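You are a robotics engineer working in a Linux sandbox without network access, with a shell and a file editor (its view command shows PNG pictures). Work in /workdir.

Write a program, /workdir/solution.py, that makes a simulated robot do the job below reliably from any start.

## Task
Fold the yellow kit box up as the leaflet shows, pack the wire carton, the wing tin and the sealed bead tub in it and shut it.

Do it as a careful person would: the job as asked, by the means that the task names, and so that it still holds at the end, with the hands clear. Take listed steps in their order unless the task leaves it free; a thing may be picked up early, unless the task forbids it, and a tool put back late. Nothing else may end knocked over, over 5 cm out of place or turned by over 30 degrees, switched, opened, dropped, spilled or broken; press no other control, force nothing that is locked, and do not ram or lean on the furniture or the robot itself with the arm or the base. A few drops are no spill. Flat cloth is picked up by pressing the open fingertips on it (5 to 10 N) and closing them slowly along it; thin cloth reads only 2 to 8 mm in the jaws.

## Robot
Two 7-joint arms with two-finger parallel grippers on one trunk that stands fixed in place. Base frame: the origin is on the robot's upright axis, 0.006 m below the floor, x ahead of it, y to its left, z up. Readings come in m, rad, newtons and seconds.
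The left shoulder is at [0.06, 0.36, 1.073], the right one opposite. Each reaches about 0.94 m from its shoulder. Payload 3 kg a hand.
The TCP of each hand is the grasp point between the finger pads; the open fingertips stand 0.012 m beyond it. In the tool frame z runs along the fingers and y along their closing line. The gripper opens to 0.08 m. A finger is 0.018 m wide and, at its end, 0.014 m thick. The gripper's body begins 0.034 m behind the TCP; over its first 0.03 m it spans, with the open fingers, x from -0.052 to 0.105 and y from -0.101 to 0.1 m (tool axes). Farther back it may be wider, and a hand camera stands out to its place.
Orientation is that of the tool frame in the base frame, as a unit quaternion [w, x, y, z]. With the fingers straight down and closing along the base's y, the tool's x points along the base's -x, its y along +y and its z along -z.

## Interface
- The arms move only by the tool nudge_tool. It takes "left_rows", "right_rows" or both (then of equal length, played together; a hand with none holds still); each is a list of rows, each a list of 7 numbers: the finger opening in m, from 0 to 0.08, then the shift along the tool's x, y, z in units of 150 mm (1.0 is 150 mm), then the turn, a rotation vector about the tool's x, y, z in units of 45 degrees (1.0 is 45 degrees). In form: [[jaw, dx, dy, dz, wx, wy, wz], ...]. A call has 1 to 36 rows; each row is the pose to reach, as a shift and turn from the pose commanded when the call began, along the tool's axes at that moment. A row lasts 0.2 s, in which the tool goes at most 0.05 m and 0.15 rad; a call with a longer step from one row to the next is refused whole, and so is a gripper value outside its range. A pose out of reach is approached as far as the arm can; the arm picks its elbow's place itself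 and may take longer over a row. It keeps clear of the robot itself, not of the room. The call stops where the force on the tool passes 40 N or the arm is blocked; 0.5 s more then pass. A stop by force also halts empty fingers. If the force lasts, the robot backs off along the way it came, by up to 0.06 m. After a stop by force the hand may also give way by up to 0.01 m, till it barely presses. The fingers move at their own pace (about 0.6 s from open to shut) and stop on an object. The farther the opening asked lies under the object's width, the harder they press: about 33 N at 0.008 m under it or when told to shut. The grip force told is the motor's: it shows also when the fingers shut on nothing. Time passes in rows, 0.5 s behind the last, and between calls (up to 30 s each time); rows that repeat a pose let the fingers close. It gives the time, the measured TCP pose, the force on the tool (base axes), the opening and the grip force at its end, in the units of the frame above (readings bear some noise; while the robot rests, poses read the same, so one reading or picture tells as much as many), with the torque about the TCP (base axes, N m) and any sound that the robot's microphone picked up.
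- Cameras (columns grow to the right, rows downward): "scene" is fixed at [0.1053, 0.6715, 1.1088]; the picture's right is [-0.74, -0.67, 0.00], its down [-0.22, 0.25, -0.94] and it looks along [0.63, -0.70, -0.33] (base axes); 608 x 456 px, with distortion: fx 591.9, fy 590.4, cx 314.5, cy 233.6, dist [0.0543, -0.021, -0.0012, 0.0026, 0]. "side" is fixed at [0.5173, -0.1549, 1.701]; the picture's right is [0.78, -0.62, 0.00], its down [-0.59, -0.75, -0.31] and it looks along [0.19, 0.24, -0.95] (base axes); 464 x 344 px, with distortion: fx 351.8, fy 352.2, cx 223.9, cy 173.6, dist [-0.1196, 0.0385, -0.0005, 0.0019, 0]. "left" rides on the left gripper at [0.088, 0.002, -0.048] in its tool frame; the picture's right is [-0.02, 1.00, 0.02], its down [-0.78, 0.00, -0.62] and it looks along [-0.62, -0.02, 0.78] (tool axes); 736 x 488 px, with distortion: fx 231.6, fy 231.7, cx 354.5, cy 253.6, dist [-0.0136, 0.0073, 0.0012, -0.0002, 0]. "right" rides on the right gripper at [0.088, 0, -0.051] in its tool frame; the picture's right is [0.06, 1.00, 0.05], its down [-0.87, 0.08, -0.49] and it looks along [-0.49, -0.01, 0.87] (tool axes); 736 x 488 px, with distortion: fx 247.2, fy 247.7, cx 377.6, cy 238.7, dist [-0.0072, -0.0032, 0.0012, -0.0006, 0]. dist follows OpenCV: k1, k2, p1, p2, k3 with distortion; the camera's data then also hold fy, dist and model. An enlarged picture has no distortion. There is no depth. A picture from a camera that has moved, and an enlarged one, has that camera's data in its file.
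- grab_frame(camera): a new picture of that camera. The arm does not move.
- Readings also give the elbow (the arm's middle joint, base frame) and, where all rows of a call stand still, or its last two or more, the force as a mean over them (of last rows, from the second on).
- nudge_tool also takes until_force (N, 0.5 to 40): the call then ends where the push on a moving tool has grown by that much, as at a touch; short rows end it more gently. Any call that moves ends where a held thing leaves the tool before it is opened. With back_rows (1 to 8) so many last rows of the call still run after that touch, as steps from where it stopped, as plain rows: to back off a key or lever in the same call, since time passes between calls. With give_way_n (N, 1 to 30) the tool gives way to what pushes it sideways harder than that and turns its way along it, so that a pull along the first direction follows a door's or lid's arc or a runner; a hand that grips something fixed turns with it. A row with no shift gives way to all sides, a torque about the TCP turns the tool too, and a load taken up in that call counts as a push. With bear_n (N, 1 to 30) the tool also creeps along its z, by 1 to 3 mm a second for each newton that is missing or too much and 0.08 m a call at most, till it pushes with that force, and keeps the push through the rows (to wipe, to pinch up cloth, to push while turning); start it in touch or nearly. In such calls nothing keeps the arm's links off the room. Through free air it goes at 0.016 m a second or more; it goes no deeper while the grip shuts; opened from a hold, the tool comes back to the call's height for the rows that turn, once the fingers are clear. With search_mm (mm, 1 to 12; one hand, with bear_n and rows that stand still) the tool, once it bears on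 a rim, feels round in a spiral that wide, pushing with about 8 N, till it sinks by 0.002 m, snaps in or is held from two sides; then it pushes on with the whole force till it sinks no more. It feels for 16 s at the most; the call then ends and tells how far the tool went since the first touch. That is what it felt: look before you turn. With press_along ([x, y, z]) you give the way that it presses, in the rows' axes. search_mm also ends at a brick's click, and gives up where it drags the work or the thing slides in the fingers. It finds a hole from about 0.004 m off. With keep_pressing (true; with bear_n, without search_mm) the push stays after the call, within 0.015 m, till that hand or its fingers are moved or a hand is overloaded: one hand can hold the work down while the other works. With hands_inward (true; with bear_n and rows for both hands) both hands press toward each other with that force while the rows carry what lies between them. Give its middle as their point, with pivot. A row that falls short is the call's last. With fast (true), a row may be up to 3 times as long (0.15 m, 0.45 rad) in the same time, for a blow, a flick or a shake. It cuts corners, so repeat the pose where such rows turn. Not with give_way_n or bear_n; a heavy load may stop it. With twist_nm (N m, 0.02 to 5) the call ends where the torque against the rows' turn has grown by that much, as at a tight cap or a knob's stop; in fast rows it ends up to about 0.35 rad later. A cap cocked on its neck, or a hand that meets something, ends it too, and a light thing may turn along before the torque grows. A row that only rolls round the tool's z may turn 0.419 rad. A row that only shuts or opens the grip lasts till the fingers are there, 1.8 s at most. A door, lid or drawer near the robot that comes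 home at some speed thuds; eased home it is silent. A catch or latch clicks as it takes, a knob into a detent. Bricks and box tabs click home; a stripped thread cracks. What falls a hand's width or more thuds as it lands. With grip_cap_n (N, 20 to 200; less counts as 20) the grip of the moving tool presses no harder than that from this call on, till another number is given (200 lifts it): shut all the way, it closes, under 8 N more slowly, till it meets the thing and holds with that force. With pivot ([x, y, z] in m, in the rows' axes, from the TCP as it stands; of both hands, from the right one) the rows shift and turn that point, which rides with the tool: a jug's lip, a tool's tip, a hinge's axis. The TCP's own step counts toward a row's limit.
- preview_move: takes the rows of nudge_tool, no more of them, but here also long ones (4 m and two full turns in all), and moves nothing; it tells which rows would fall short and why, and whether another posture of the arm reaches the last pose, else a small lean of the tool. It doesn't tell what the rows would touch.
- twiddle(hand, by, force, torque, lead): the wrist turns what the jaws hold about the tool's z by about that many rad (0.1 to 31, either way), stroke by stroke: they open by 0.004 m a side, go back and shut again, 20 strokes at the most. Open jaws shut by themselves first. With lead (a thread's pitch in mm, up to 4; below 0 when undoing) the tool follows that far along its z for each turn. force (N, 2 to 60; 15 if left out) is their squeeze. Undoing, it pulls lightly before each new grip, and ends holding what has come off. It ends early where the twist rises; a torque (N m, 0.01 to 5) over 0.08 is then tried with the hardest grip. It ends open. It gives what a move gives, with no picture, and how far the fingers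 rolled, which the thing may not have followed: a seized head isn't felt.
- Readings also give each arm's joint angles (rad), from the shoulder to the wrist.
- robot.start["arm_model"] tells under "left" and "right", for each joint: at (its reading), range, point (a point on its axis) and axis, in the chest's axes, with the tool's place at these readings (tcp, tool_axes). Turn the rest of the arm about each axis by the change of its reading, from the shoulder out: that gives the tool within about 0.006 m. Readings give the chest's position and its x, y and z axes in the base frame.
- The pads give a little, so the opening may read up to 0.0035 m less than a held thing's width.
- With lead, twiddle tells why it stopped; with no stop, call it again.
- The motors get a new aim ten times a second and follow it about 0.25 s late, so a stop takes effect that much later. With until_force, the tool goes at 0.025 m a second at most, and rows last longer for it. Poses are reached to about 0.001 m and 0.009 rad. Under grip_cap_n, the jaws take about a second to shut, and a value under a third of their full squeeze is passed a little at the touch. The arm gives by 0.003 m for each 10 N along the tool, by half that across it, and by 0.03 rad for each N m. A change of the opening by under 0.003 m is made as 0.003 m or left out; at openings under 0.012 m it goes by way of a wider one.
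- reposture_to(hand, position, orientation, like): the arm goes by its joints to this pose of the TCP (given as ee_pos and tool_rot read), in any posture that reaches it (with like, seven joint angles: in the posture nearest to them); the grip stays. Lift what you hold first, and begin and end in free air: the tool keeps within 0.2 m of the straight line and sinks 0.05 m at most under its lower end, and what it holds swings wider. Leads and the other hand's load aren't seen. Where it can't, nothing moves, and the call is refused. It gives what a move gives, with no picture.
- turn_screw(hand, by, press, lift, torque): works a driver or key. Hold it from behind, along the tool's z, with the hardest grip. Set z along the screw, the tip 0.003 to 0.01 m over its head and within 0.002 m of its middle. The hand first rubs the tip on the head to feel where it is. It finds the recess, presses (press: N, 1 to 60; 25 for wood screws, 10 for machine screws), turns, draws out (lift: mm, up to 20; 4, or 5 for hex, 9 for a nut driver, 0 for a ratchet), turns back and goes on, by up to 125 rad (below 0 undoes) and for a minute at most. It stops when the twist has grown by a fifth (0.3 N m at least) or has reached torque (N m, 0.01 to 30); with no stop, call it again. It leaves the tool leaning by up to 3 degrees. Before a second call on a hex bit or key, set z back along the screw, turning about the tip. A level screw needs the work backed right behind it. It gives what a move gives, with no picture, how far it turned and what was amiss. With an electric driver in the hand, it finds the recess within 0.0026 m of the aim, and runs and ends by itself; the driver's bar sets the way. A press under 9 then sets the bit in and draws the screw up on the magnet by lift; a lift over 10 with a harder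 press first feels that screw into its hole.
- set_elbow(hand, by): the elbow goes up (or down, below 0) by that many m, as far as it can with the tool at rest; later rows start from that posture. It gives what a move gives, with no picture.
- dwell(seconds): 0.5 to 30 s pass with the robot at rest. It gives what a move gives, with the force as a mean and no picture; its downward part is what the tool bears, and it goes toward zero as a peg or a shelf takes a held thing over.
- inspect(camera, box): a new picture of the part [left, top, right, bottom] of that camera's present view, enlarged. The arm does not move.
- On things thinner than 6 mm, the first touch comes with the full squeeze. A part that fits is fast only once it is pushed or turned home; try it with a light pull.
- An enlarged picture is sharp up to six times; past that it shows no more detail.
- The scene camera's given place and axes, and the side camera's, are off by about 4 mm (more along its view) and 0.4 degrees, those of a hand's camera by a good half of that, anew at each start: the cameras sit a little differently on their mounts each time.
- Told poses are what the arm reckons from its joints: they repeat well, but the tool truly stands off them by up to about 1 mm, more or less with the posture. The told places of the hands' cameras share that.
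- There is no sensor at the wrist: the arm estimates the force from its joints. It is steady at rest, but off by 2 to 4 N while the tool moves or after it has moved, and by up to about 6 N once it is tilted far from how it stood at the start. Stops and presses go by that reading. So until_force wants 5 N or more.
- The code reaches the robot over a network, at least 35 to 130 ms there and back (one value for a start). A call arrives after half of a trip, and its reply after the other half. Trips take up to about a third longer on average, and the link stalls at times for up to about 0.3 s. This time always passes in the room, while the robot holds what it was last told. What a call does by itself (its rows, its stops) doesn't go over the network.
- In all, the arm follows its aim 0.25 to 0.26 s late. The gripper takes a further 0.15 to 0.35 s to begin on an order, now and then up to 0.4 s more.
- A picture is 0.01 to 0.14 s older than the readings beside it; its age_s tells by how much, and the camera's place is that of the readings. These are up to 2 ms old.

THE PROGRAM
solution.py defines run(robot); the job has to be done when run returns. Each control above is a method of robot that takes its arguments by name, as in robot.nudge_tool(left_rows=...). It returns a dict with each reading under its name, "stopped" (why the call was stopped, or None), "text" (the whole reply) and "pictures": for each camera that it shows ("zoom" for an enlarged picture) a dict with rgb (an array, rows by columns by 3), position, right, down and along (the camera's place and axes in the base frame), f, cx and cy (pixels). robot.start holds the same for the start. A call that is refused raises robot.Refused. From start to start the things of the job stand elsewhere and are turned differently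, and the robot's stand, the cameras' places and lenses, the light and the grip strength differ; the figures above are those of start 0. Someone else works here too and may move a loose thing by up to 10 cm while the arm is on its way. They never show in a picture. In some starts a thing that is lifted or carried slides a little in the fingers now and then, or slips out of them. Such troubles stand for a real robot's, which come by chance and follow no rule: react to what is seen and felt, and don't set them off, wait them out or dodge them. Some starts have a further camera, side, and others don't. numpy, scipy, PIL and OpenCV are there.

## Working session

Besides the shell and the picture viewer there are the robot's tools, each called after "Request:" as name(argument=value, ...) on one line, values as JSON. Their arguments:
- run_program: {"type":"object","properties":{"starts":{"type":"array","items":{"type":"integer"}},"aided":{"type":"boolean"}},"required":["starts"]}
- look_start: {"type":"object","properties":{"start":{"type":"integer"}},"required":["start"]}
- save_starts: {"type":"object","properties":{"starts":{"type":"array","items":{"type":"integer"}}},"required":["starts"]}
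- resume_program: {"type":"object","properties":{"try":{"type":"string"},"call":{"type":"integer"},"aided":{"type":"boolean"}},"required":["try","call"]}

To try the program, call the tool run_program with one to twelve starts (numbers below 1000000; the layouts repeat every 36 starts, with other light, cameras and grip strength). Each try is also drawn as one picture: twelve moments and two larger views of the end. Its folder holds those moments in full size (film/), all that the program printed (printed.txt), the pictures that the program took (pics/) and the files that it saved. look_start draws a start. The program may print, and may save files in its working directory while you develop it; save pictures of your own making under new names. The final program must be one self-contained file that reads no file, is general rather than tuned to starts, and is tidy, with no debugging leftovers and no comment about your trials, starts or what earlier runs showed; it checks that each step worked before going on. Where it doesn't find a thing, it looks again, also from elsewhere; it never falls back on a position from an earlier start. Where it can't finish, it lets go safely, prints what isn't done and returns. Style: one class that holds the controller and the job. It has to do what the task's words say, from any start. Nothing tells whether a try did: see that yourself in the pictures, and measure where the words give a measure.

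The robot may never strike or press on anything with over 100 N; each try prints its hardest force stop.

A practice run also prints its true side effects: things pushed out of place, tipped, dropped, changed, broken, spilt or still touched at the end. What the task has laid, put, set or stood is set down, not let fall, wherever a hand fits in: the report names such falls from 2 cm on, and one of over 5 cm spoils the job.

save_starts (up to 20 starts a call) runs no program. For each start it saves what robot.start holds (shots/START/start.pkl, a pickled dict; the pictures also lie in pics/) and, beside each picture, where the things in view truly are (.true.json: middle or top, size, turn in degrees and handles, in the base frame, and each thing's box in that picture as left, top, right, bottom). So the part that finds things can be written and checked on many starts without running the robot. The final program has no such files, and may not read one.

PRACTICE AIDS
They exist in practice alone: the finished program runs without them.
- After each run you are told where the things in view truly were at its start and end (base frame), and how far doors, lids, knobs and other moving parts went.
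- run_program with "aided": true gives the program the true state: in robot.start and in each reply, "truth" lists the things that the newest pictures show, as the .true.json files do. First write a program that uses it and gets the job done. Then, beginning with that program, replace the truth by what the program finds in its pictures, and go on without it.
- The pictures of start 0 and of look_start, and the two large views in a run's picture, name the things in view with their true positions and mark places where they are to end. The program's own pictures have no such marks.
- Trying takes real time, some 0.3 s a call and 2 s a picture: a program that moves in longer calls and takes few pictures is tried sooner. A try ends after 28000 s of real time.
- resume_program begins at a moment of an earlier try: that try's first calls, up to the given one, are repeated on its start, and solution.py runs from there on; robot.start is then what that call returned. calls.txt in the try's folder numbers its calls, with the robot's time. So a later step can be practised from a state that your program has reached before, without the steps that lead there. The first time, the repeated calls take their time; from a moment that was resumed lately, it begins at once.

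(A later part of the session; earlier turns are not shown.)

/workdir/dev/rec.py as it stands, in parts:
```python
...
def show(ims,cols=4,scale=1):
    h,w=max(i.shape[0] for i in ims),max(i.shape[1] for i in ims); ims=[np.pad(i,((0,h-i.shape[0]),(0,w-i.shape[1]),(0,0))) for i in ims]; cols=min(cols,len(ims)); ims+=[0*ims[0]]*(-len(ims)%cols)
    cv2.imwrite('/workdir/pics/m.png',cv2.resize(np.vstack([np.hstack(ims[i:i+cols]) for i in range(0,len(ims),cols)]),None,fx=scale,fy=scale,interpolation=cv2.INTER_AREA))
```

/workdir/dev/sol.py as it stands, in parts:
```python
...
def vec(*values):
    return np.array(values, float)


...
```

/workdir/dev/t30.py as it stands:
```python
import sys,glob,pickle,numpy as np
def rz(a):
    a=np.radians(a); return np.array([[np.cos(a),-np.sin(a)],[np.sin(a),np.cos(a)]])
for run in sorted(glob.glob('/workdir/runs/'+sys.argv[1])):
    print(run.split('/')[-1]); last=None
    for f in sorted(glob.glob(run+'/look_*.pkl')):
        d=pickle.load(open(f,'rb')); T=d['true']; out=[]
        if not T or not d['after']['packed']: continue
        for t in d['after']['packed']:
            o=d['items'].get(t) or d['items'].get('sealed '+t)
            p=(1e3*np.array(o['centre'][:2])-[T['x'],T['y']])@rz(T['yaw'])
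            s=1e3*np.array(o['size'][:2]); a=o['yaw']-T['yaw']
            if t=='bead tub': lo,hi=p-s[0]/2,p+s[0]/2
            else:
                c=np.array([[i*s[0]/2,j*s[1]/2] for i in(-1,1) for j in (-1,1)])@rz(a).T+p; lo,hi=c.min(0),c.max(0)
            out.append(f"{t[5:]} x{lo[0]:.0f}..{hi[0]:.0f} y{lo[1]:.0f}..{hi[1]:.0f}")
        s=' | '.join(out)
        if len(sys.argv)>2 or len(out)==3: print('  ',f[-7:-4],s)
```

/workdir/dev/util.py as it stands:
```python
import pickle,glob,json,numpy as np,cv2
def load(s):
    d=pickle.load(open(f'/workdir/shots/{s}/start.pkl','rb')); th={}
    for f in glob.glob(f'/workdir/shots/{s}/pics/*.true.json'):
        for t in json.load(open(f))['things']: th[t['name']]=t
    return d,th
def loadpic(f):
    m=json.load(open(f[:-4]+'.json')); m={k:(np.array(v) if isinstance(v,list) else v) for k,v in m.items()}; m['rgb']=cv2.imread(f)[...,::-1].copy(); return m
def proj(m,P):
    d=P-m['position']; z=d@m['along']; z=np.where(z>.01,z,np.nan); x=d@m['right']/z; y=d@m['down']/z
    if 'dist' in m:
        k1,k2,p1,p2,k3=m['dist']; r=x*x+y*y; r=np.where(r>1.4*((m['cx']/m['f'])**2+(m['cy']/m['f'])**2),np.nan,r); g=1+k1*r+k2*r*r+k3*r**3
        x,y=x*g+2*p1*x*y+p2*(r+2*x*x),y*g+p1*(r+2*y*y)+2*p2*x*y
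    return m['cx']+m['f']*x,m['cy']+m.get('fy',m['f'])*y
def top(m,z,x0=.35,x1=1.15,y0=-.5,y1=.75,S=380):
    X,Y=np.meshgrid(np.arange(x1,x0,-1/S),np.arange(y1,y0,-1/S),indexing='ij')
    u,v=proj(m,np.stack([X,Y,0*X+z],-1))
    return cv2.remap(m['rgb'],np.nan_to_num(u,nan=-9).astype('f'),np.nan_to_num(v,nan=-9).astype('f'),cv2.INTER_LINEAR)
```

Request:
run_program(starts=[54,90,181,183,186,188,196,199], aided=true)

```text
start 54: the program ran to its end; ended at 1119 s after 543 calls; force stops 0; side effects: none; picture: runs/084_start54/film.png
truly, at the start (base frame, m): yellow kit box middle [0.677, -0.111, 0.737], turned 12.0 degrees; wire carton middle [0.822, -0.301, 0.745], turned 165.0 degrees; yellow kit box inside top [0.677, -0.109, 0.739], turned 12.0 degrees; wing tin middle [0.548, -0.238, 0.744], turned -90.0 degrees; sealed bead tub middle [0.751, -0.293, 0.745], turned -23.0 degrees; yellow kit box left lid wing middle [0.55, 0.052, 0.737], turned to 0.0 degrees (shut 90.0, open 0.0); yellow kit box left back ear middle [0.56, -0.041, 0.737], turned to 0.0 degrees (shut 90.0, open 0.0); round punch middle [0.588, -0.35, 0.766], turned -96.0 degrees; yellow kit box lid middle [0.638, 0.068, 0.737], turned to -0.0 degrees (shut 90.0, open 0.0); round punch middle [0.634, -0.355, 0.766], turned -96.0 degrees; yellow kit box lid flap middle [0.619, 0.15, 0.737], turned to 0.0 degrees (shut 90.0, open 0.0); yellow kit box back wall middle [0.657, -0.019, 0.737], turned to -0.0 degrees (shut 90.0, open 0.0); round punch middle [0.681, -0.36, 0.766], turned -96.0 degrees; yellow kit box left side middle [0.58, -0.132, 0.737], turned to 0.0 degrees (shut 90.0, open 0.0); guide plate middle [0.602, -0.533, 0.743], turned -79.0 degrees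; round punch middle [0.728, -0.365, 0.766], turned -96.0 degrees
truly, at the end (base frame, m): yellow kit box middle [0.629, 0.012, 0.737], turned 61.0 degrees; yellow kit box inside top [0.628, 0.012, 0.739], turned 61.0 degrees; yellow kit box right side middle [0.667, 0.079, 0.76], turned to 89.2 degrees (shut 90.0, open 0.0); yellow kit box right lid wing middle [0.66, 0.075, 0.765], turned to 96.5 degrees (shut 90.0, open 0.0); yellow kit box right back ear middle [0.594, 0.09, 0.76], turned to 89.4 degrees (shut 90.0, open 0.0); yellow kit box lid middle [0.623, 0.015, 0.782], turned to 93.3 degrees (shut 90.0, open 0.0); yellow kit box wall top middle [0.689, -0.022, 0.783], turned to 82.4 degrees (shut 90.0, open 0.0); yellow kit box lid flap middle [0.682, -0.018, 0.763], turned to 86.2 degrees (shut 90.0, open 0.0); yellow kit box inner wall middle [0.686, -0.02, 0.761], turned to 96.7 degrees (shut 90.0, open 0.0); yellow kit box front wall middle [0.692, -0.023, 0.76], turned to 89.4 degrees (shut 90.0, open 0.0); yellow kit box back wall middle [0.566, 0.047, 0.76], turned to 87.2 degrees (shut 90.0, open 0.0); yellow kit box left side middle [0.592, -0.055, 0.76], turned to 90.0 degrees (shut 90.0, open 0.0); round punch middle [0.588, -0.35, 0.766], turned -96.0 degrees; round punch middle [0.634, -0.355, 0.766], turned -96.0 degrees; round punch middle [0.681, -0.36, 0.766], turned -96.0 degrees; box leaflet middle [0.979, -0.006, 0.869], turned -87.0 degrees
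truly, parts that move: yellow kit box left lid wing turns from 90 (shut) to 0 (open) degrees: 0 at the start, -0.4 to 162.6 on the way, 96.6 at the end; yellow kit box left back ear turns from 90 (shut) to 0 (open) degrees: 0 at the start, 0 to 155.7 on the way, 89.4 at the end; yellow kit box lid turns from 90 (shut) to 0 (open) degrees: -0 at the start, -2.4 to 93.3 on the way, 93.3 at the end; yellow kit box lid flap turns from 90 (shut) to 0 (open) degrees: 0 at the start, -2.2 to 91.4 on the way, 86.2 at the end; yellow kit box back wall turns from 90 (shut) to 0 (open) degrees: -0 at the start, -1.5 to 90.7 on the way, 87.2 at the end; yellow kit box left side turns from 90 (shut) to 0 (open) degrees: 0 at the start, 0 to 119.9 on the way, 90 at the end; yellow kit box left front ear turns from 90 (shut) to 0 (open) degrees: -0 at the start, -0 to 145.2 on the way, 89.6 at the end; yellow kit box right side turns from 90 (shut) to 0 (open) degrees: -0 at the start, -0 to 133 on the way, 89.2 at the end

start 90: the program ran to its end; ended at 1111 s after 546 calls; force stops 0; side effects: none; picture: runs/084_start90/film.png
truly, at the start (base frame, m): yellow kit box middle [0.677, -0.111, 0.737], turned 12.0 degrees; wire carton middle [0.822, -0.301, 0.745], turned 165.0 degrees; yellow kit box inside top [0.677, -0.109, 0.739], turned 12.0 degrees; wing tin middle [0.548, -0.238, 0.744], turned -90.0 degrees; sealed bead tub middle [0.751, -0.293, 0.745], turned -23.0 degrees; round punch middle [0.588, -0.35, 0.766], turned -96.0 degrees; round punch middle [0.634, -0.355, 0.766], turned -96.0 degrees; round punch middle [0.681, -0.36, 0.766], turned -96.0 degrees; yellow kit box left front ear middle [0.601, -0.227, 0.737], turned to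 -0.0 degrees (shut 90.0, open 0.0); guide plate middle [0.602, -0.533, 0.743], turned -79.0 degrees; yellow kit box back wall middle [0.657, -0.019, 0.737], turned to -0.0 degrees (shut 90.0, open 0.0); yellow kit box left lid wing middle [0.55, 0.052, 0.737], turned to 0.0 degrees (shut 90.0, open 0.0); punch stand middle [0.704, -0.362, 0.744], turned -96.0 degrees; yellow kit box lid middle [0.638, 0.068, 0.737], turned to -0.0 degrees (shut 90.0, open 0.0); yellow kit box left back ear middle [0.56, -0.041, 0.737], turned to 0.0 degrees (shut 90.0, open 0.0); round punch middle [0.728, -0.365, 0.766], turned -96.0 degrees
truly, at the end (base frame, m): yellow kit box middle [0.625, 0.011, 0.737], turned 61.0 degrees; yellow kit box inside top [0.624, 0.012, 0.739], turned 61.0 degrees; yellow kit box right side middle [0.662, 0.078, 0.76], turned to 89.4 degrees (shut 90.0, open 0.0); yellow kit box right lid wing middle [0.655, 0.075, 0.764], turned to 94.2 degrees (shut 90.0, open 0.0); yellow kit box lid middle [0.619, 0.014, 0.781], turned to 94.0 degrees (shut 90.0, open 0.0); yellow kit box wall top middle [0.685, -0.022, 0.783], turned to 84.2 degrees (shut 90.0, open 0.0); yellow kit box lid flap middle [0.678, -0.018, 0.761], turned to 85.6 degrees (shut 90.0, open 0.0); yellow kit box inner wall middle [0.682, -0.02, 0.761], turned to 94.8 degrees (shut 90.0, open 0.0); yellow kit box front wall middle [0.688, -0.024, 0.76], turned to 89.4 degrees (shut 90.0, open 0.0); yellow kit box back wall middle [0.561, 0.046, 0.76], turned to 87.3 degrees (shut 90.0, open 0.0); yellow kit box left lid wing middle [0.587, -0.049, 0.764], turned to 94.4 degrees (shut 90.0, open 0.0); yellow kit box left side middle [0.588, -0.056, 0.76], turned to 90.3 degrees (shut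 90.0, open 0.0); round punch middle [0.588, -0.35, 0.766], turned -96.0 degrees; round punch middle [0.634, -0.355, 0.766], turned -96.0 degrees; round punch middle [0.681, -0.36, 0.766], turned -96.0 degrees; box leaflet middle [0.979, -0.006, 0.869], turned -87.0 degrees
truly, parts that move: yellow kit box left front ear turns from 90 (shut) to 0 (open) degrees: -0 at the start, -0 to 145.4 on the way, 89.6 at the end; yellow kit box back wall turns from 90 (shut) to 0 (open) degrees: -0 at the start, -1.7 to 90.7 on the way, 87.3 at the end; yellow kit box left lid wing turns from 90 (shut) to 0 (open) degrees: 0 at the start, -1.3 to 161 on the way, 94.4 at the end; yellow kit box lid turns from 90 (shut) to 0 (open) degrees: -0 at the start, -2.3 to 94 on the way, 94 at the end; yellow kit box left back ear turns from 90 (shut) to 0 (open) degrees: 0 at the start, 0 to 155.9 on the way, 89.4 at the end; yellow kit box left side turns from 90 (shut) to 0 (open) degrees: 0 at the start, 0 to 120 on the way, 90.3 at the end; yellow kit box right side turns from 90 (shut) to 0 (open) degrees: -0 at the start, -0 to 134.7 on the way, 89.4 at the end; yellow kit box right back ear turns from 90 (shut) to 0 (open) degrees: 0 at the start, -0.4 to 160.2 on the way, 89.5 at the end

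start 181: the program ran to its end; ended at 1348 s after 671 calls; force stops 0; side effects: none; picture: runs/084_start181/film.png
truly, at the start (base frame, m): yellow kit box middle [0.721, 0.296, 0.743], turned -4.0 degrees; wire carton middle [0.768, 0.046, 0.751], turned -94.0 degrees; yellow kit box inside top [0.721, 0.298, 0.745], turned -4.0 degrees; wing tin middle [0.652, 0.069, 0.75], turned 55.0 degrees; sealed bead tub middle [0.643, -0.022, 0.752], turned 75.0 degrees; round punch middle [0.669, -0.119, 0.77], turned -69.0 degrees; round punch middle [0.71, -0.103, 0.77], turned -69.0 degrees; round punch middle [0.751, -0.087, 0.77], turned -69.0 degrees; round punch middle [0.792, -0.071, 0.77], turned -69.0 degrees; punch stand middle [0.772, -0.079, 0.749], turned -69.0 degrees; round punch middle [0.833, -0.055, 0.77], turned -69.0 degrees; yellow kit box left side middle [0.622, 0.304, 0.743], turned to -0.0 degrees (shut 90.0, open 0.0); yellow kit box left back ear middle [0.63, 0.397, 0.743], turned to 0.0 degrees (shut 90.0, open 0.0); yellow kit box left front ear middle [0.615, 0.207, 0.743], turned to -0.0 degrees (shut 90.0, open 0.0); cutter die middle [0.792, -0.278, 0.765], turned -89.0 degrees; guide plate middle [0.677, -0.342, 0.749], turned -80.0 degrees
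truly, at the end (base frame, m): yellow kit box middle [0.645, 0.194, 0.743], turned 61.0 degrees; yellow kit box right side middle [0.683, 0.261, 0.766], turned to 89.2 degrees (shut 90.0, open 0.0); yellow kit box right lid wing middle [0.676, 0.258, 0.771], turned to 95.8 degrees (shut 90.0, open 0.0); yellow kit box right back ear middle [0.611, 0.272, 0.766], turned to 89.5 degrees (shut 90.0, open 0.0); yellow kit box lid middle [0.639, 0.198, 0.788], turned to 93.1 degrees (shut 90.0, open 0.0); yellow kit box wall top middle [0.705, 0.161, 0.789], turned to 81.5 degrees (shut 90.0, open 0.0); yellow kit box lid flap middle [0.698, 0.165, 0.769], turned to 86.4 degrees (shut 90.0, open 0.0); yellow kit box inner wall middle [0.702, 0.163, 0.767], turned to 97.5 degrees (shut 90.0, open 0.0); yellow kit box front wall middle [0.708, 0.159, 0.766], turned to 89.4 degrees (shut 90.0, open 0.0); yellow kit box back wall middle [0.582, 0.23, 0.766], turned to 87.2 degrees (shut 90.0, open 0.0); yellow kit box left lid wing middle [0.607, 0.135, 0.771], turned to 95.3 degrees (shut 90.0, open 0.0); yellow kit box left side middle [0.608, 0.127, 0.766], turned to 89.2 degrees (shut 90.0, open 0.0); box leaflet middle [1.008, 0.32, 0.874], turned -88.0 degrees; round punch middle [0.669, -0.119, 0.77], turned -69.0 degrees; guide plate middle [0.677, -0.342, 0.749], turned -80.0 degrees; round punch middle [0.71, -0.103, 0.77], turned -69.0 degrees
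truly, parts that move: yellow kit box left side turns from 90 (shut) to 0 (open) degrees: -0 at the start, -0 to 119.7 on the way, 89.2 at the end; yellow kit box left back ear turns from 90 (shut) to 0 (open) degrees: 0 at the start, 0 to 157.6 on the way, 89.4 at the end; yellow kit box left front ear turns from 90 (shut) to 0 (open) degrees: -0 at the start, -0 to 145.6 on the way, 89.6 at the end; yellow kit box left lid wing turns from 90 (shut) to 0 (open) degrees: 0 at the start, -1.2 to 160.7 on the way, 95.3 at the end; yellow kit box back wall turns from 90 (shut) to 0 (open) degrees: -0 at the start, -1.4 to 90.7 on the way, 87.2 at the end; yellow kit box right side turns from 90 (shut) to 0 (open) degrees: -0 at the start, -0 to 132.5 on the way, 89.2 at the end; yellow kit box right back ear turns from 90 (shut) to 0 (open) degrees: 0 at the start, 0 to 159.2 on the way, 89.5 at the end; yellow kit box front wall turns from 90 (shut) to 0 (open) degrees: -0 at the start, -0 to 91.3 on the way, 89.4 at the end

start 183: the program ran to its end; ended at 1149 s after 578 calls; force stops 0; side effects: none; picture: runs/084_start183/film.png
truly, at the start (base frame, m): yellow kit box middle [0.677, 0.138, 0.745], turned 31.0 degrees; wire carton middle [0.755, -0.138, 0.753], turned 71.0 degrees; yellow kit box inside top [0.676, 0.14, 0.747], turned 31.0 degrees; wing tin middle [0.616, -0.046, 0.752], turned 16.0 degrees; sealed bead tub middle [0.658, -0.123, 0.753], turned -164.0 degrees; yellow kit box back wall middle [0.629, 0.22, 0.745], turned to -0.0 degrees (shut 90.0, open 0.0); round punch middle [0.603, -0.216, 0.775], turned -92.0 degrees; round punch middle [0.651, -0.218, 0.775], turned -92.0 degrees; yellow kit box lid middle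 [0.584, 0.296, 0.745], turned to -0.0 degrees (shut 90.0, open 0.0); yellow kit box left back ear middle [0.544, 0.169, 0.745], turned to 0.0 degrees (shut 90.0, open 0.0); yellow kit box right back ear middle [0.714, 0.269, 0.745], turned to 0.0 degrees (shut 90.0, open 0.0); round punch middle [0.699, -0.219, 0.775], turned -92.0 degrees; yellow kit box left lid wing middle [0.506, 0.254, 0.745], turned to 0.0 degrees (shut 90.0, open 0.0); yellow kit box right lid wing middle [0.659, 0.344, 0.745], turned to 0.0 degrees (shut 90.0, open 0.0); yellow kit box left side middle [0.591, 0.088, 0.745], turned to 0.0 degrees (shut 90.0, open 0.0); yellow kit box right side middle [0.762, 0.189, 0.745], turned to -0.0 degrees (shut 90.0, open 0.0)
truly, at the end (base frame, m): yellow kit box middle [0.617, 0.053, 0.745], turned 61.0 degrees; yellow kit box inside top [0.616, 0.054, 0.747], turned 61.0 degrees; yellow kit box right side middle [0.655, 0.12, 0.768], turned to 89.3 degrees (shut 90.0, open 0.0); yellow kit box right lid wing middle [0.648, 0.117, 0.773], turned to 95.1 degrees (shut 90.0, open 0.0); yellow kit box lid middle [0.611, 0.056, 0.789], turned to 93.4 degrees (shut 90.0, open 0.0); yellow kit box wall top middle [0.677, 0.019, 0.791], turned to 81.1 degrees (shut 90.0, open 0.0); yellow kit box lid flap middle [0.67, 0.023, 0.771], turned to 86.1 degrees (shut 90.0, open 0.0); yellow kit box inner wall middle [0.674, 0.021, 0.769], turned to 97.9 degrees (shut 90.0, open 0.0); yellow kit box front wall middle [0.68, 0.018, 0.768], turned to 89.4 degrees (shut 90.0, open 0.0); yellow kit box back wall middle [0.554, 0.088, 0.768], turned to 87.2 degrees (shut 90.0, open 0.0); yellow kit box left side middle [0.58, -0.014, 0.768], turned to 89.5 degrees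 (shut 90.0, open 0.0); box leaflet middle [0.956, 0.2, 0.876], turned -86.0 degrees; round punch middle [0.603, -0.216, 0.775], turned -92.0 degrees; round punch middle [0.651, -0.218, 0.775], turned -92.0 degrees; guide plate middle [0.596, -0.408, 0.751], turned -111.0 degrees; round punch middle [0.699, -0.219, 0.775], turned -92.0 degrees
truly, parts that move: yellow kit box back wall turns from 90 (shut) to 0 (open) degrees: -0 at the start, -1.2 to 90.7 on the way, 87.2 at the end; yellow kit box lid turns from 90 (shut) to 0 (open) degrees: -0 at the start, -2.3 to 93.4 on the way, 93.4 at the end; yellow kit box left back ear turns from 90 (shut) to 0 (open) degrees: 0 at the start, 0 to 154.2 on the way, 89.4 at the end; yellow kit box right back ear turns from 90 (shut) to 0 (open) degrees: 0 at the start, 0 to 159 on the way, 89.5 at the end; yellow kit box left lid wing turns from 90 (shut) to 0 (open) degrees: 0 at the start, -1.2 to 161.2 on the way, 95.7 at the end; yellow kit box right lid wing turns from 90 (shut) to 0 (open) degrees: 0 at the start, 0 to 160.5 on the way, 95.1 at the end; yellow kit box left side turns from 90 (shut) to 0 (open) degrees: 0 at the start, 0 to 119.6 on the way, 89.5 at the end; yellow kit box right side turns from 90 (shut) to 0 (open) degrees: -0 at the start, -0 to 134.4 on the way, 89.3 at the end

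start 186: the program ran to its end; ended at 1336 s after 650 calls; force stops 0; side effects: none; picture: runs/084_start186/film.png
truly, at the start (base frame, m): yellow kit box middle [0.679, 0.296, 0.751], turned -2.0 degrees; wire carton middle [0.65, 0.067, 0.759], turned 67.0 degrees; yellow kit box inside top [0.679, 0.298, 0.753], turned -2.0 degrees; wing tin middle [0.794, 0.005, 0.758], turned -20.0 degrees; sealed bead tub middle [0.735, 0.095, 0.76], turned 111.0 degrees; round punch middle [0.613, -0.098, 0.78], turned -92.0 degrees; yellow kit box left side middle [0.58, 0.3, 0.751], turned to -0.0 degrees (shut 90.0, open 0.0); yellow kit box left back ear middle [0.583, 0.393, 0.751], turned to 0.0 degrees (shut 90.0, open 0.0); yellow kit box left front ear middle [0.576, 0.203, 0.751], turned to -0.0 degrees (shut 90.0, open 0.0); round punch middle [0.66, -0.1, 0.78], turned -92.0 degrees; round punch middle [0.706, -0.102, 0.78], turned -92.0 degrees; yellow kit box left lid wing middle [0.596, 0.485, 0.751], turned to 0.0 degrees (shut 90.0, open 0.0); yellow kit box back wall middle [0.682, 0.39, 0.751], turned to -0.0 degrees (shut 90.0, open 0.0); yellow kit box front wall middle [0.675, 0.202, 0.751], turned to -0.0 degrees (shut 90.0, open 0.0); yellow kit box wall top middle [0.674, 0.176, 0.751], turned to -0.0 degrees (shut 90.0, open 0.0); yellow kit box inner wall middle [0.674, 0.15, 0.751], turned to 0.0 degrees (shut 90.0, open 0.0)
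truly, at the end (base frame, m): yellow kit box middle [0.617, 0.174, 0.751], turned 61.0 degrees; yellow kit box right side middle [0.654, 0.241, 0.774], turned to 89.3 degrees (shut 90.0, open 0.0); yellow kit box right lid wing middle [0.647, 0.238, 0.778], turned to 94.8 degrees (shut 90.0, open 0.0); yellow kit box right back ear middle [0.581, 0.252, 0.774], turned to 89.4 degrees (shut 90.0, open 0.0); yellow kit box lid middle [0.61, 0.177, 0.795], turned to 93.6 degrees (shut 90.0, open 0.0); yellow kit box wall top middle [0.677, 0.141, 0.797], turned to 80.8 degrees (shut 90.0, open 0.0); yellow kit box lid flap middle [0.669, 0.145, 0.776], turned to 85.9 degrees (shut 90.0, open 0.0); yellow kit box inner wall middle [0.673, 0.143, 0.775], turned to 98.2 degrees (shut 90.0, open 0.0); yellow kit box front wall middle [0.68, 0.139, 0.774], turned to 89.4 degrees (shut 90.0, open 0.0); yellow kit box back wall middle [0.553, 0.209, 0.774], turned to 87.2 degrees (shut 90.0, open 0.0); yellow kit box left side middle [0.58, 0.106, 0.774], turned to 89.3 degrees (shut 90.0, open 0.0); box leaflet middle [0.953, 0.286, 0.882], turned -83.0 degrees; guide plate middle [0.613, -0.291, 0.757], turned -72.0 degrees; round punch middle [0.613, -0.098, 0.78], turned -92.0 degrees; round punch middle [0.66, -0.1, 0.78], turned -92.0 degrees; round punch middle [0.706, -0.102, 0.78], turned -92.0 degrees
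truly, parts that move: yellow kit box left side turns from 90 (shut) to 0 (open) degrees: -0 at the start, -0 to 119.6 on the way, 89.3 at the end; yellow kit box left back ear turns from 90 (shut) to 0 (open) degrees: 0 at the start, 0 to 157.3 on the way, 89.3 at the end; yellow kit box left front ear turns from 90 (shut) to 0 (open) degrees: -0 at the start, -0 to 146.4 on the way, 89.6 at the end; yellow kit box left lid wing turns from 90 (shut) to 0 (open) degrees: 0 at the start, -1.4 to 160.2 on the way, 90.6 at the end; yellow kit box back wall turns from 90 (shut) to 0 (open) degrees: -0 at the start, -0.7 to 90.7 on the way, 87.2 at the end; yellow kit box front wall turns from 90 (shut) to 0 (open) degrees: -0 at the start, -0.2 to 91.3 on the way, 89.4 at the end; yellow kit box wall top turns from 90 (shut) to 0 (open) degrees: -0 at the start, -0.3 to 97.8 on the way, 80.8 at the end; yellow kit box inner wall turns from 90 (shut) to 0 (open) degrees: 0 at the start, -0.7 to 106.2 on the way, 98.2 at the end

start 188: the program ran to its end; ended at 1198 s after 598 calls; force stops 0; side effects: none; picture: runs/084_start188/film.png
truly, at the start (base frame, m): yellow kit box middle [0.691, 0.188, 0.747], turned 166.0 degrees; wire carton middle [0.778, -0.137, 0.755], turned 2.0 degrees; yellow kit box inside top [0.691, 0.187, 0.748], turned 166.0 degrees; wing tin middle [0.65, -0.162, 0.754], turned 170.0 degrees; sealed bead tub middle [0.904, -0.153, 0.755], turned -55.0 degrees; round punch middle [0.652, -0.276, 0.777], turned -88.0 degrees; round punch middle [0.701, -0.274, 0.777], turned -88.0 degrees; round punch middle [0.749, -0.272, 0.777], turned -88.0 degrees; yellow kit box right side middle [0.595, 0.213, 0.747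], turned to -0.0 degrees (shut 90.0, open 0.0); yellow kit box right front ear middle [0.619, 0.307, 0.747], turned to -0.0 degrees (shut 90.0, open 0.0); round punch middle [0.798, -0.271, 0.777], turned -88.0 degrees; yellow kit box lid flap middle [0.626, -0.071, 0.747], turned to 0.0 degrees (shut 90.0, open 0.0); yellow kit box right back ear middle [0.572, 0.122, 0.747], turned to 0.0 degrees (shut 90.0, open 0.0); punch stand middle [0.773, -0.272, 0.754], turned -88.0 degrees; yellow kit box front wall middle [0.714, 0.28, 0.747], turned to -0.0 degrees (shut 90.0, open 0.0); yellow kit box wall top middle [0.721, 0.305, 0.747], turned to -0.0 degrees (shut 90.0, open 0.0)
truly, at the end (base frame, m): yellow kit box middle [0.649, 0.022, 0.747], turned 61.0 degrees; yellow kit box inside top [0.648, 0.023, 0.748], turned 61.0 degrees; yellow kit box right side middle [0.687, 0.089, 0.769], turned to 89.3 degrees (shut 90.0, open 0.0); yellow kit box right lid wing middle [0.68, 0.086, 0.774], turned to 94.3 degrees (shut 90.0, open 0.0); yellow kit box lid middle [0.643, 0.026, 0.791], turned to 93.7 degrees (shut 90.0, open 0.0); yellow kit box wall top middle [0.709, -0.011, 0.792], turned to 82.0 degrees (shut 90.0, open 0.0); yellow kit box lid flap middle [0.702, -0.007, 0.771], turned to 85.9 degrees (shut 90.0, open 0.0); yellow kit box inner wall middle [0.706, -0.009, 0.771], turned to 97.1 degrees (shut 90.0, open 0.0); yellow kit box front wall middle [0.712, -0.013, 0.769], turned to 89.4 degrees (shut 90.0, open 0.0); yellow kit box back wall middle [0.586, 0.058, 0.769], turned to 87.3 degrees (shut 90.0, open 0.0); yellow kit box left lid wing middle [0.611, -0.037, 0.774], turned to 93.9 degrees (shut 90.0, open 0.0); yellow kit box left back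 ear middle [0.565, 0.012, 0.769], turned to 89.4 degrees (shut 90.0, open 0.0); yellow kit box left side middle [0.612, -0.044, 0.769], turned to 90.7 degrees (shut 90.0, open 0.0); round punch middle [0.652, -0.276, 0.777], turned -88.0 degrees; box leaflet middle [1.016, 0.172, 0.878], turned -92.0 degrees; round punch middle [0.701, -0.274, 0.777], turned -88.0 degrees
truly, parts that move: yellow kit box right side turns from 90 (shut) to 0 (open) degrees: -0 at the start, -0 to 135.2 on the way, 89.3 at the end; yellow kit box right front ear turns from 90 (shut) to 0 (open) degrees: -0 at the start, -1.1 to 142 on the way, 89.6 at the end; yellow kit box lid flap turns from 90 (shut) to 0 (open) degrees: 0 at the start, -2.7 to 91.4 on the way, 85.9 at the end; yellow kit box right back ear turns from 90 (shut) to 0 (open) degrees: 0 at the start, -1 to 160.6 on the way, 89.4 at the end; yellow kit box front wall turns from 90 (shut) to 0 (open) degrees: -0 at the start, -0.1 to 91 on the way, 89.4 at the end; yellow kit box wall top turns from 90 (shut) to 0 (open) degrees: -0 at the start, -0.6 to 98.1 on the way, 82 at the end; yellow kit box right lid wing turns from 90 (shut) to 0 (open) degrees: 0 at the start, -0.2 to 160.9 on the way, 94.3 at the end; yellow kit box back wall turns from 90 (shut) to 0 (open) degrees: -0 at the start, -1.5 to 90.7 on the way, 87.3 at the end

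start 196: the program ran to its end; ended at 1105 s after 545 calls; force stops 0; side effects: none; picture: runs/084_start196/film.png
truly, at the start (base frame, m): yellow kit box middle [0.682, 0.075, 0.747], turned -1.0 degrees; wire carton middle [0.741, -0.137, 0.754], turned 63.0 degrees; yellow kit box inside top [0.682, 0.077, 0.749], turned -1.0 degrees; wing tin middle [0.661, -0.159, 0.754], turned 122.0 degrees; sealed bead tub middle [0.562, -0.139, 0.756], turned 136.0 degrees; yellow kit box back wall middle [0.684, 0.169, 0.747], turned to -0.0 degrees (shut 90.0, open 0.0); round punch middle [0.613, -0.289, 0.774], turned -73.0 degrees; yellow kit box lid middle [0.686, 0.258, 0.747], turned to 0.0 degrees (shut 90.0, open 0.0); round punch middle [0.571, -0.302, 0.774], turned -73.0 degrees; round punch middle [0.654, -0.277, 0.774], turned -73.0 degrees; yellow kit box left lid wing middle [0.597, 0.263, 0.747], turned to 0.0 degrees (shut 90.0, open 0.0); yellow kit box left back ear middle [0.585, 0.171, 0.747], turned to 0.0 degrees (shut 90.0, open 0.0); round punch middle [0.695, -0.265, 0.774], turned -73.0 degrees; yellow kit box right lid wing middle [0.775, 0.259, 0.747], turned to 0.0 degrees (shut 90.0, open 0.0); yellow kit box right back ear middle [0.783, 0.167, 0.747], turned to 0.0 degrees (shut 90.0, open 0.0); yellow kit box lid flap middle [0.687, 0.343, 0.747], turned to 0.0 degrees (shut 90.0, open 0.0)
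truly, at the end (base frame, m): yellow kit box middle [0.616, 0.022, 0.747], turned 61.0 degrees; yellow kit box inside top [0.614, 0.022, 0.749], turned 61.0 degrees; yellow kit box right side middle [0.653, 0.089, 0.77], turned to 89.2 degrees (shut 90.0, open 0.0); yellow kit box right lid wing middle [0.646, 0.085, 0.775], turned to 98.4 degrees (shut 90.0, open 0.0); yellow kit box lid middle [0.61, 0.025, 0.791], turned to 93.4 degrees (shut 90.0, open 0.0); yellow kit box wall top middle [0.676, -0.012, 0.793], turned to 82.0 degrees (shut 90.0, open 0.0); yellow kit box lid flap middle [0.669, -0.008, 0.773], turned to 86.2 degrees (shut 90.0, open 0.0); yellow kit box inner wall middle [0.673, -0.01, 0.771], turned to 97.0 degrees (shut 90.0, open 0.0); yellow kit box front wall middle [0.679, -0.013, 0.77], turned to 89.4 degrees (shut 90.0, open 0.0); yellow kit box back wall middle [0.552, 0.057, 0.77], turned to 87.2 degrees (shut 90.0, open 0.0); yellow kit box left lid wing middle [0.577, -0.039, 0.774], turned to 91.8 degrees (shut 90.0, open 0.0); yellow kit box left side middle [0.579, -0.045, 0.77], turned to 91.1 degrees (shut 90.0, open 0.0); round punch middle [0.571, -0.302, 0.774], turned -73.0 degrees; box leaflet middle [0.93, 0.207, 0.878], turned -88.0 degrees; round punch middle [0.613, -0.289, 0.774], turned -73.0 degrees; round punch middle [0.654, -0.277, 0.774], turned -73.0 degrees
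truly, parts that move: yellow kit box back wall turns from 90 (shut) to 0 (open) degrees: -0 at the start, -1.5 to 90.7 on the way, 87.2 at the end; yellow kit box lid turns from 90 (shut) to 0 (open) degrees: 0 at the start, -2.4 to 93.4 on the way, 93.4 at the end; yellow kit box left lid wing turns from 90 (shut) to 0 (open) degrees: 0 at the start, -0.7 to 160.9 on the way, 91.8 at the end; yellow kit box left back ear turns from 90 (shut) to 0 (open) degrees: 0 at the start, 0 to 155.6 on the way, 89.4 at the end; yellow kit box right lid wing turns from 90 (shut) to 0 (open) degrees: 0 at the start, -0.4 to 172 on the way, 98.4 at the end; yellow kit box right back ear turns from 90 (shut) to 0 (open) degrees: 0 at the start, -0.2 to 159.9 on the way, 89.3 at the end; yellow kit box lid flap turns from 90 (shut) to 0 (open) degrees: 0 at the start, -2.4 to 91.4 on the way, 86.2 at the end; yellow kit box left side turns from 90 (shut) to 0 (open) degrees: -0 at the start, -0 to 119.8 on the way, 91.1 at the end

start 199: the program ran to its end; ended at 1155 s after 575 calls; force stops 0; side effects: none; picture: runs/084_start199/film.png
truly, at the start (base frame, m): yellow kit box middle [0.718, 0.16, 0.746], turned 13.0 degrees; wire carton middle [0.673, -0.134, 0.753], turned -178.0 degrees; yellow kit box inside top [0.718, 0.161, 0.747], turned 13.0 degrees; wing tin middle [0.773, -0.107, 0.752], turned 165.0 degrees; sealed bead tub middle [0.648, -0.053, 0.754], turned -70.0 degrees; round punch middle [0.613, -0.218, 0.773], turned -89.0 degrees; round punch middle [0.658, -0.217, 0.773], turned -89.0 degrees; round punch middle [0.703, -0.216, 0.773], turned -89.0 degrees; yellow kit box left lid wing middle [0.591, 0.322, 0.746],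 turned to 0.0 degrees (shut 90.0, open 0.0); yellow kit box left back ear middle [0.601, 0.229, 0.746], turned to 0.0 degrees (shut 90.0, open 0.0); yellow kit box lid middle [0.678, 0.339, 0.746], turned to 0.0 degrees (shut 90.0, open 0.0); yellow kit box back wall middle [0.698, 0.252, 0.746], turned to -0.0 degrees (shut 90.0, open 0.0); round punch middle [0.747, -0.215, 0.773], turned -89.0 degrees; punch stand middle [0.725, -0.215, 0.752], turned -89.0 degrees; yellow kit box lid flap middle [0.659, 0.421, 0.746], turned to 0.0 degrees (shut 90.0, open 0.0); yellow kit box left side middle [0.622, 0.138, 0.746], turned to -0.0 degrees (shut 90.0, open 0.0)
truly, at the end (base frame, m): yellow kit box middle [0.617, 0.047, 0.746], turned 61.0 degrees; yellow kit box inside top [0.616, 0.048, 0.747], turned 61.0 degrees; yellow kit box right side middle [0.655, 0.114, 0.768], turned to 89.3 degrees (shut 90.0, open 0.0); yellow kit box right lid wing middle [0.648, 0.111, 0.773], turned to 94.9 degrees (shut 90.0, open 0.0); yellow kit box lid middle [0.611, 0.051, 0.789], turned to 93.7 degrees (shut 90.0, open 0.0); yellow kit box wall top middle [0.677, 0.014, 0.791], turned to 83.3 degrees (shut 90.0, open 0.0); yellow kit box lid flap middle [0.67, 0.018, 0.77], turned to 85.9 degrees (shut 90.0, open 0.0); yellow kit box inner wall middle [0.674, 0.015, 0.769], turned to 95.7 degrees (shut 90.0, open 0.0); yellow kit box front wall middle [0.68, 0.012, 0.768], turned to 89.4 degrees (shut 90.0, open 0.0); yellow kit box back wall middle [0.554, 0.083, 0.768], turned to 87.3 degrees (shut 90.0, open 0.0); yellow kit box left lid wing middle [0.578, -0.012, 0.773], turned to 94.3 degrees (shut 90.0, open 0.0); yellow kit box left side middle [0.58, -0.019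, 0.768], turned to 90.9 degrees (shut 90.0, open 0.0); round punch middle [0.613, -0.218, 0.773], turned -89.0 degrees; box leaflet middle [0.969, 0.202, 0.877], turned -87.0 degrees; guide plate middle [0.602, -0.389, 0.751], turned -80.0 degrees; round punch middle [0.658, -0.217, 0.773], turned -89.0 degrees
truly, parts that move: yellow kit box left lid wing turns from 90 (shut) to 0 (open) degrees: 0 at the start, -0.4 to 160.5 on the way, 94.3 at the end; yellow kit box left back ear turns from 90 (shut) to 0 (open) degrees: 0 at the start, 0 to 157.3 on the way, 89.4 at the end; yellow kit box lid turns from 90 (shut) to 0 (open) degrees: 0 at the start, -2.3 to 93.7 on the way, 93.7 at the end; yellow kit box back wall turns from 90 (shut) to 0 (open) degrees: -0 at the start, -1 to 90.7 on the way, 87.3 at the end; yellow kit box lid flap turns from 90 (shut) to 0 (open) degrees: 0 at the start, -2.7 to 91.4 on the way, 85.9 at the end; yellow kit box left side turns from 90 (shut) to 0 (open) degrees: -0 at the start, -0 to 119.9 on the way, 90.9 at the end; yellow kit box right lid wing turns from 90 (shut) to 0 (open) degrees: 0 at the start, -0.4 to 163.8 on the way, 94.9 at the end; yellow kit box right side turns from 90 (shut) to 0 (open) degrees: -0 at the start, -0 to 134.3 on the way, 89.3 at the end
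```

```bash
cd /workdir && python3 dev/t30.py '084*' | awk '/start/{if(l)print p; print; l=0; next} {if(!l)print; l++; p=$0} END{print p}'; dev/A '084*' | grep -v -E 'held thing left|^ [0-9]+ look' | head -60; cat runs/084*/printed.txt; grep -h -E 'look.* lw=' runs/08[034]*/log.txt | sed -E 's/.*(lw=.*)/\1/' | tr '\n' ';'
```

```text
084_start181
   542 tub x2..46 y16..60 | tin x-0..48 y-38..-5 | carton x-50..-2 y-26..22
   669 tub x2..46 y14..58 | tin x3..51 y-41..-7 | carton x-48..2 y-31..19
084_start183
   449 tin x7..45 y4..59 | tub x2..45 y-40..3 | carton x-51..-5 y-24..22
   576 tin x6..45 y1..57 | tub x3..46 y-43..-0 | carton x-49..-1 y-30..18
084_start186
   523 carton x-1..50 y10..61 | tub x2..44 y-40..2 | tin x-50..2 y-19..17
   648 carton x-1..51 y8..59 | tub x4..46 y-45..-3 | tin x-51..3 y-26..13
084_start188
   486 tin x-10..44 y17..54 | carton x-4..46 y-38..11 | tub x-47..-3 y-24..20
   596 tin x-9..46 y16..54 | carton x-2..48 y-42..8 | tub x-45..-1 y-29..15
084_start196
   433 tub x3..45 y17..59 | tin x7..45 y-40..16 | carton x-50..-4 y-24..22
   543 tub x1..43 y12..54 | tin x4..43 y-45..11 | carton x-50..-3 y-29..18
084_start199
   447 tub x2..43 y17..58 | carton x-3..45 y-40..8 | tin x-52..-17 y-25..25
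   573 tub x2..43 y14..55 | carton x-4..44 y-44..4 | tin x-53..-17 y-31..20
084_start54
   432 tin x-10..47 y22..62 | tub x4..45 y-39..2 | carton x-48..-5 y-22..22
   541 tin x-10..45 y19..58 | tub x5..46 y-45..-4 | carton x-47..-2 y-28..17
084_start90
   435 tin x-12..44 y24..63 | tub x3..44 y-39..2 | carton x-52..-9 y-22..21
   544 tin x-13..42 y19..57 | tub x2..43 y-45..-4 | carton x-52..-8 y-27..17
# 084_start181
 434 spot carton [-125.7  -73.7] 31 [-2. -2.] tub [ 0.1 -3.3] 15 [0. 1.]
 459 spot carton [-0.  -0.5] 0 [2. 5.] tin [-0.8  0.2] 0 [3. 4.] tub [-0.3  4.6] 39 [0. 0.]
 511 spot carton [-1.2  0.3] 1 [2. 4.] tub [-2.4  6. ] 39 [0. 0.]
END 669 t=1348
# 084_start183
 420 spot carton [ 0.9 -0.4] -0 [0. 0.] tin [0.5 4.7] -3 [-2. -3.] tub [1.7 1.6] 38 [1. 2.]
END 576 t=1148
# 084_start186
 437 spot tub [-23.3   4.3] -21 [0. 1.]
END 648 t=1336
# 084_start188
 399 spot tin [-0.4  5.1] -0 [-1. -2.] tub [0.  0.9] -35 [-2. -1.]
 405 spot tin [-9.2  7.7] 0 [-1. -2.] tub [-2.   0.4] -35 [-2. -2.]
 ! 451 pack:913 hover r F2 o0.0 e6 touch
END 596 t=1197
# 084_start196
END 543 t=1104
# 084_start199
END 573 t=1154
# 084_start54
END 541 t=1118
# 084_start90
END 544 t=1110
lw=93/97 rw=98/98;lw=96/97 rw=92/96;lw=92/96 rw=96/98;lw=92/130;lw=94/96 rw=97/98;lw=96/96 rw=96/97;lw=90/92 rw=92/95;lw=96/95 rw=97/97;lw=93/95 rw=92/97;lw=98/96 rw=97/96;lw=93/95 rw=96/97;lw=99/98 rw=98/98;lw=93/96 rw=94/96;lw=98/94 rw=96/95;lw=96/97 rw=98/99;lw=94/96 rw=97/97;lw=98/96 rw=98/97;lw=94/97 rw=91/96;lw=88/92 rw=98/96;lw=96/95 rw=97/96;lw=92/92 rw=100/100;lw=96/95 rw=96/96 rbe=84/96;lw=96/98 rw=97/98;lw=90/95 rw=96/95;
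```

```bash
cd /workdir/dev && cat t13.py; cat > t34.py <<'EOF'
from rec import *
from util import load
ims=[]
for n in (0,1,2,3,5,8,9,12,72,75,78,81,85,108,112,117,120,125):
    d,th=load(n); o=th.get('box leaflet')
    if not o: continue
    p=d['pictures']['scene']; ray=vec(*o['centre'])-p['position']; u=p['cx']+p['f']*(ray@p['right'])/(ray@p['along']); v=p['cy']+p['f']*(ray@p['down'])/(ray@p['along']); s=p['f']*.2/(ray@p['along'])
    if not s*.6<u<p['rgb'].shape[1]-s*.6: continue
    ims.append(cv2.warpAffine(p['rgb'][...,::-1],np.float32([[150/s,0,150-150*u/s],[0,150/s,130-150*v/s]]),(300,260),flags=cv2.INTER_CUBIC)); print(n,end=' ')
show(ims[:12],4)
EOF
python3 t34.py
```

```text
from rec import *
import re,time
from util import load
class Rob: start=load(16)[0]
def one(a):
    run,n,thing=a
    r=Rep(f'{run}/spot_{n:03d}.pkl'); r.robot=Rob; r.tried=[]
    f=r.spot_things(r.pics[-1],*r.d['args'])
    if thing not in f: return ''
    r.things[thing]=f[thing]; place=f[thing][0]
    v=plan_view(r.pics[-1],place,220); H=r.height_map(v,thing); g=r.best_grip(thing,place,H)
    d=lambda g:f" | cost {g.cost:.0f} {g.hand[0]} cam {bearing(g.pose.R[:,0]):.0f} lean {np.degrees(np.arccos(min(1,-g.pose.R[2,2]))):.0f}>{bearing(-g.pose.R[:,2]):.0f} far {r.overreach(g.hand,g.pose):.0f} {g.stroke}"
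    t=time.process_time()
    return f"{run[-11:]} {n} {thing[5:]} {place[:2].round()}"+d(g)+d(min(r.slides(thing,H),key=lambda p:p.cost,default=g))+f' {time.process_time()-t:.1f}s' if g.cost>30 else ''
jobs=[]
for run in sorted(glob.glob('/workdir/runs/06[1679]_*')):
    thing=None
    for l in open(run+'/log.txt'):
        if m:=re.match(r'== .* pack the (.*)',l): thing=m[1]
        elif thing and (m:=re.match(r' (\d+) spot',l)): jobs.append((run,int(m[1]),thing)); thing=None
from multiprocessing import Pool
print(len(jobs))
for x in Pool(2).map(one,jobs):
    if x: print(x)Traceback (most recent call last):
  File "/workdir/dev/t34.py", line 10, in <module>
    show(ims[:12],4)
    ~~~~^^^^^^^^^^^^
  File "/workdir/dev/rec.py", line 18, in show
    h,w=max(i.shape[0] for i in ims),max(i.shape[1] for i in ims); ims=[np.pad(i,((0,h-i.shape[0]),(0,w-i.shape[1]),(0,0))) for i in ims]; cols=min(cols,len(ims)); ims+=[0*ims[0]]*(-len(ims)%cols)
        ~~~^^^^^^^^^^^^^^^^^^^^^^^^^
ValueError: max() iterable argument is empty
```

View /workdir/pics/m.png

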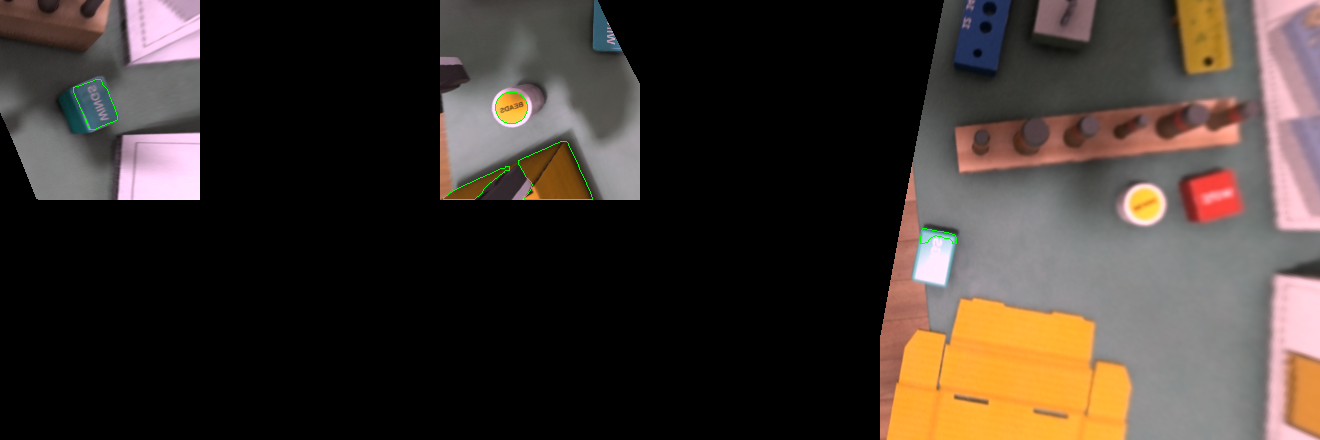

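```bash
cd /workdir/dev && cat > t34.py <<'EOF'
from rec import *
from util import load
import os
L={18:(.979,-.006,.869),1:(1.008,.32,.874),3:(.956,.2,.876),6:(.953,.286,.882),8:(1.016,.172,.878),16:(.93,.207,.878),19:(.969,.202,.877),11:(.984,.117,.878),12:(1.033,.021,.874),13:(.993,.207,.877),17:(.995,.272,.881),4:(1.018,.14,.877),5:(.948,.188,.87)}
ims=[]
for n in sorted(map(int,os.listdir('/workdir/shots'))):
    if n%36 not in L: continue
    d,th=load(n)
    p=d['pictures']['scene']; ray=vec(*L[n%36])-p['position']; u=p['cx']+p['f']*(ray@p['right'])/(ray@p['along']); v=p['cy']+p['f']*(ray@p['down'])/(ray@p['along']); s=p['f']*.21/(ray@p['along'])
    if not s*.6<u<p['rgb'].shape[1]-s*.6: continue
    ims.append((s*ray[0]/norm(ray),n,cv2.warpAffine(p['rgb'][...,::-1],np.float32([[150/s,0,150-150*u/s],[0,150/s,130-150*v/s]]),(300,260),flags=cv2.INTER_CUBIC)))
ims=sorted(ims,key=lambda x:-x[0])[:12]; print([x[1] for x in ims]); show([x[2] for x in ims],4)
EOF
python3 t34.py
```

```text
[75, 113, 8, 120, 76, 112, 88, 89, 114, 125, 124, 18]
```

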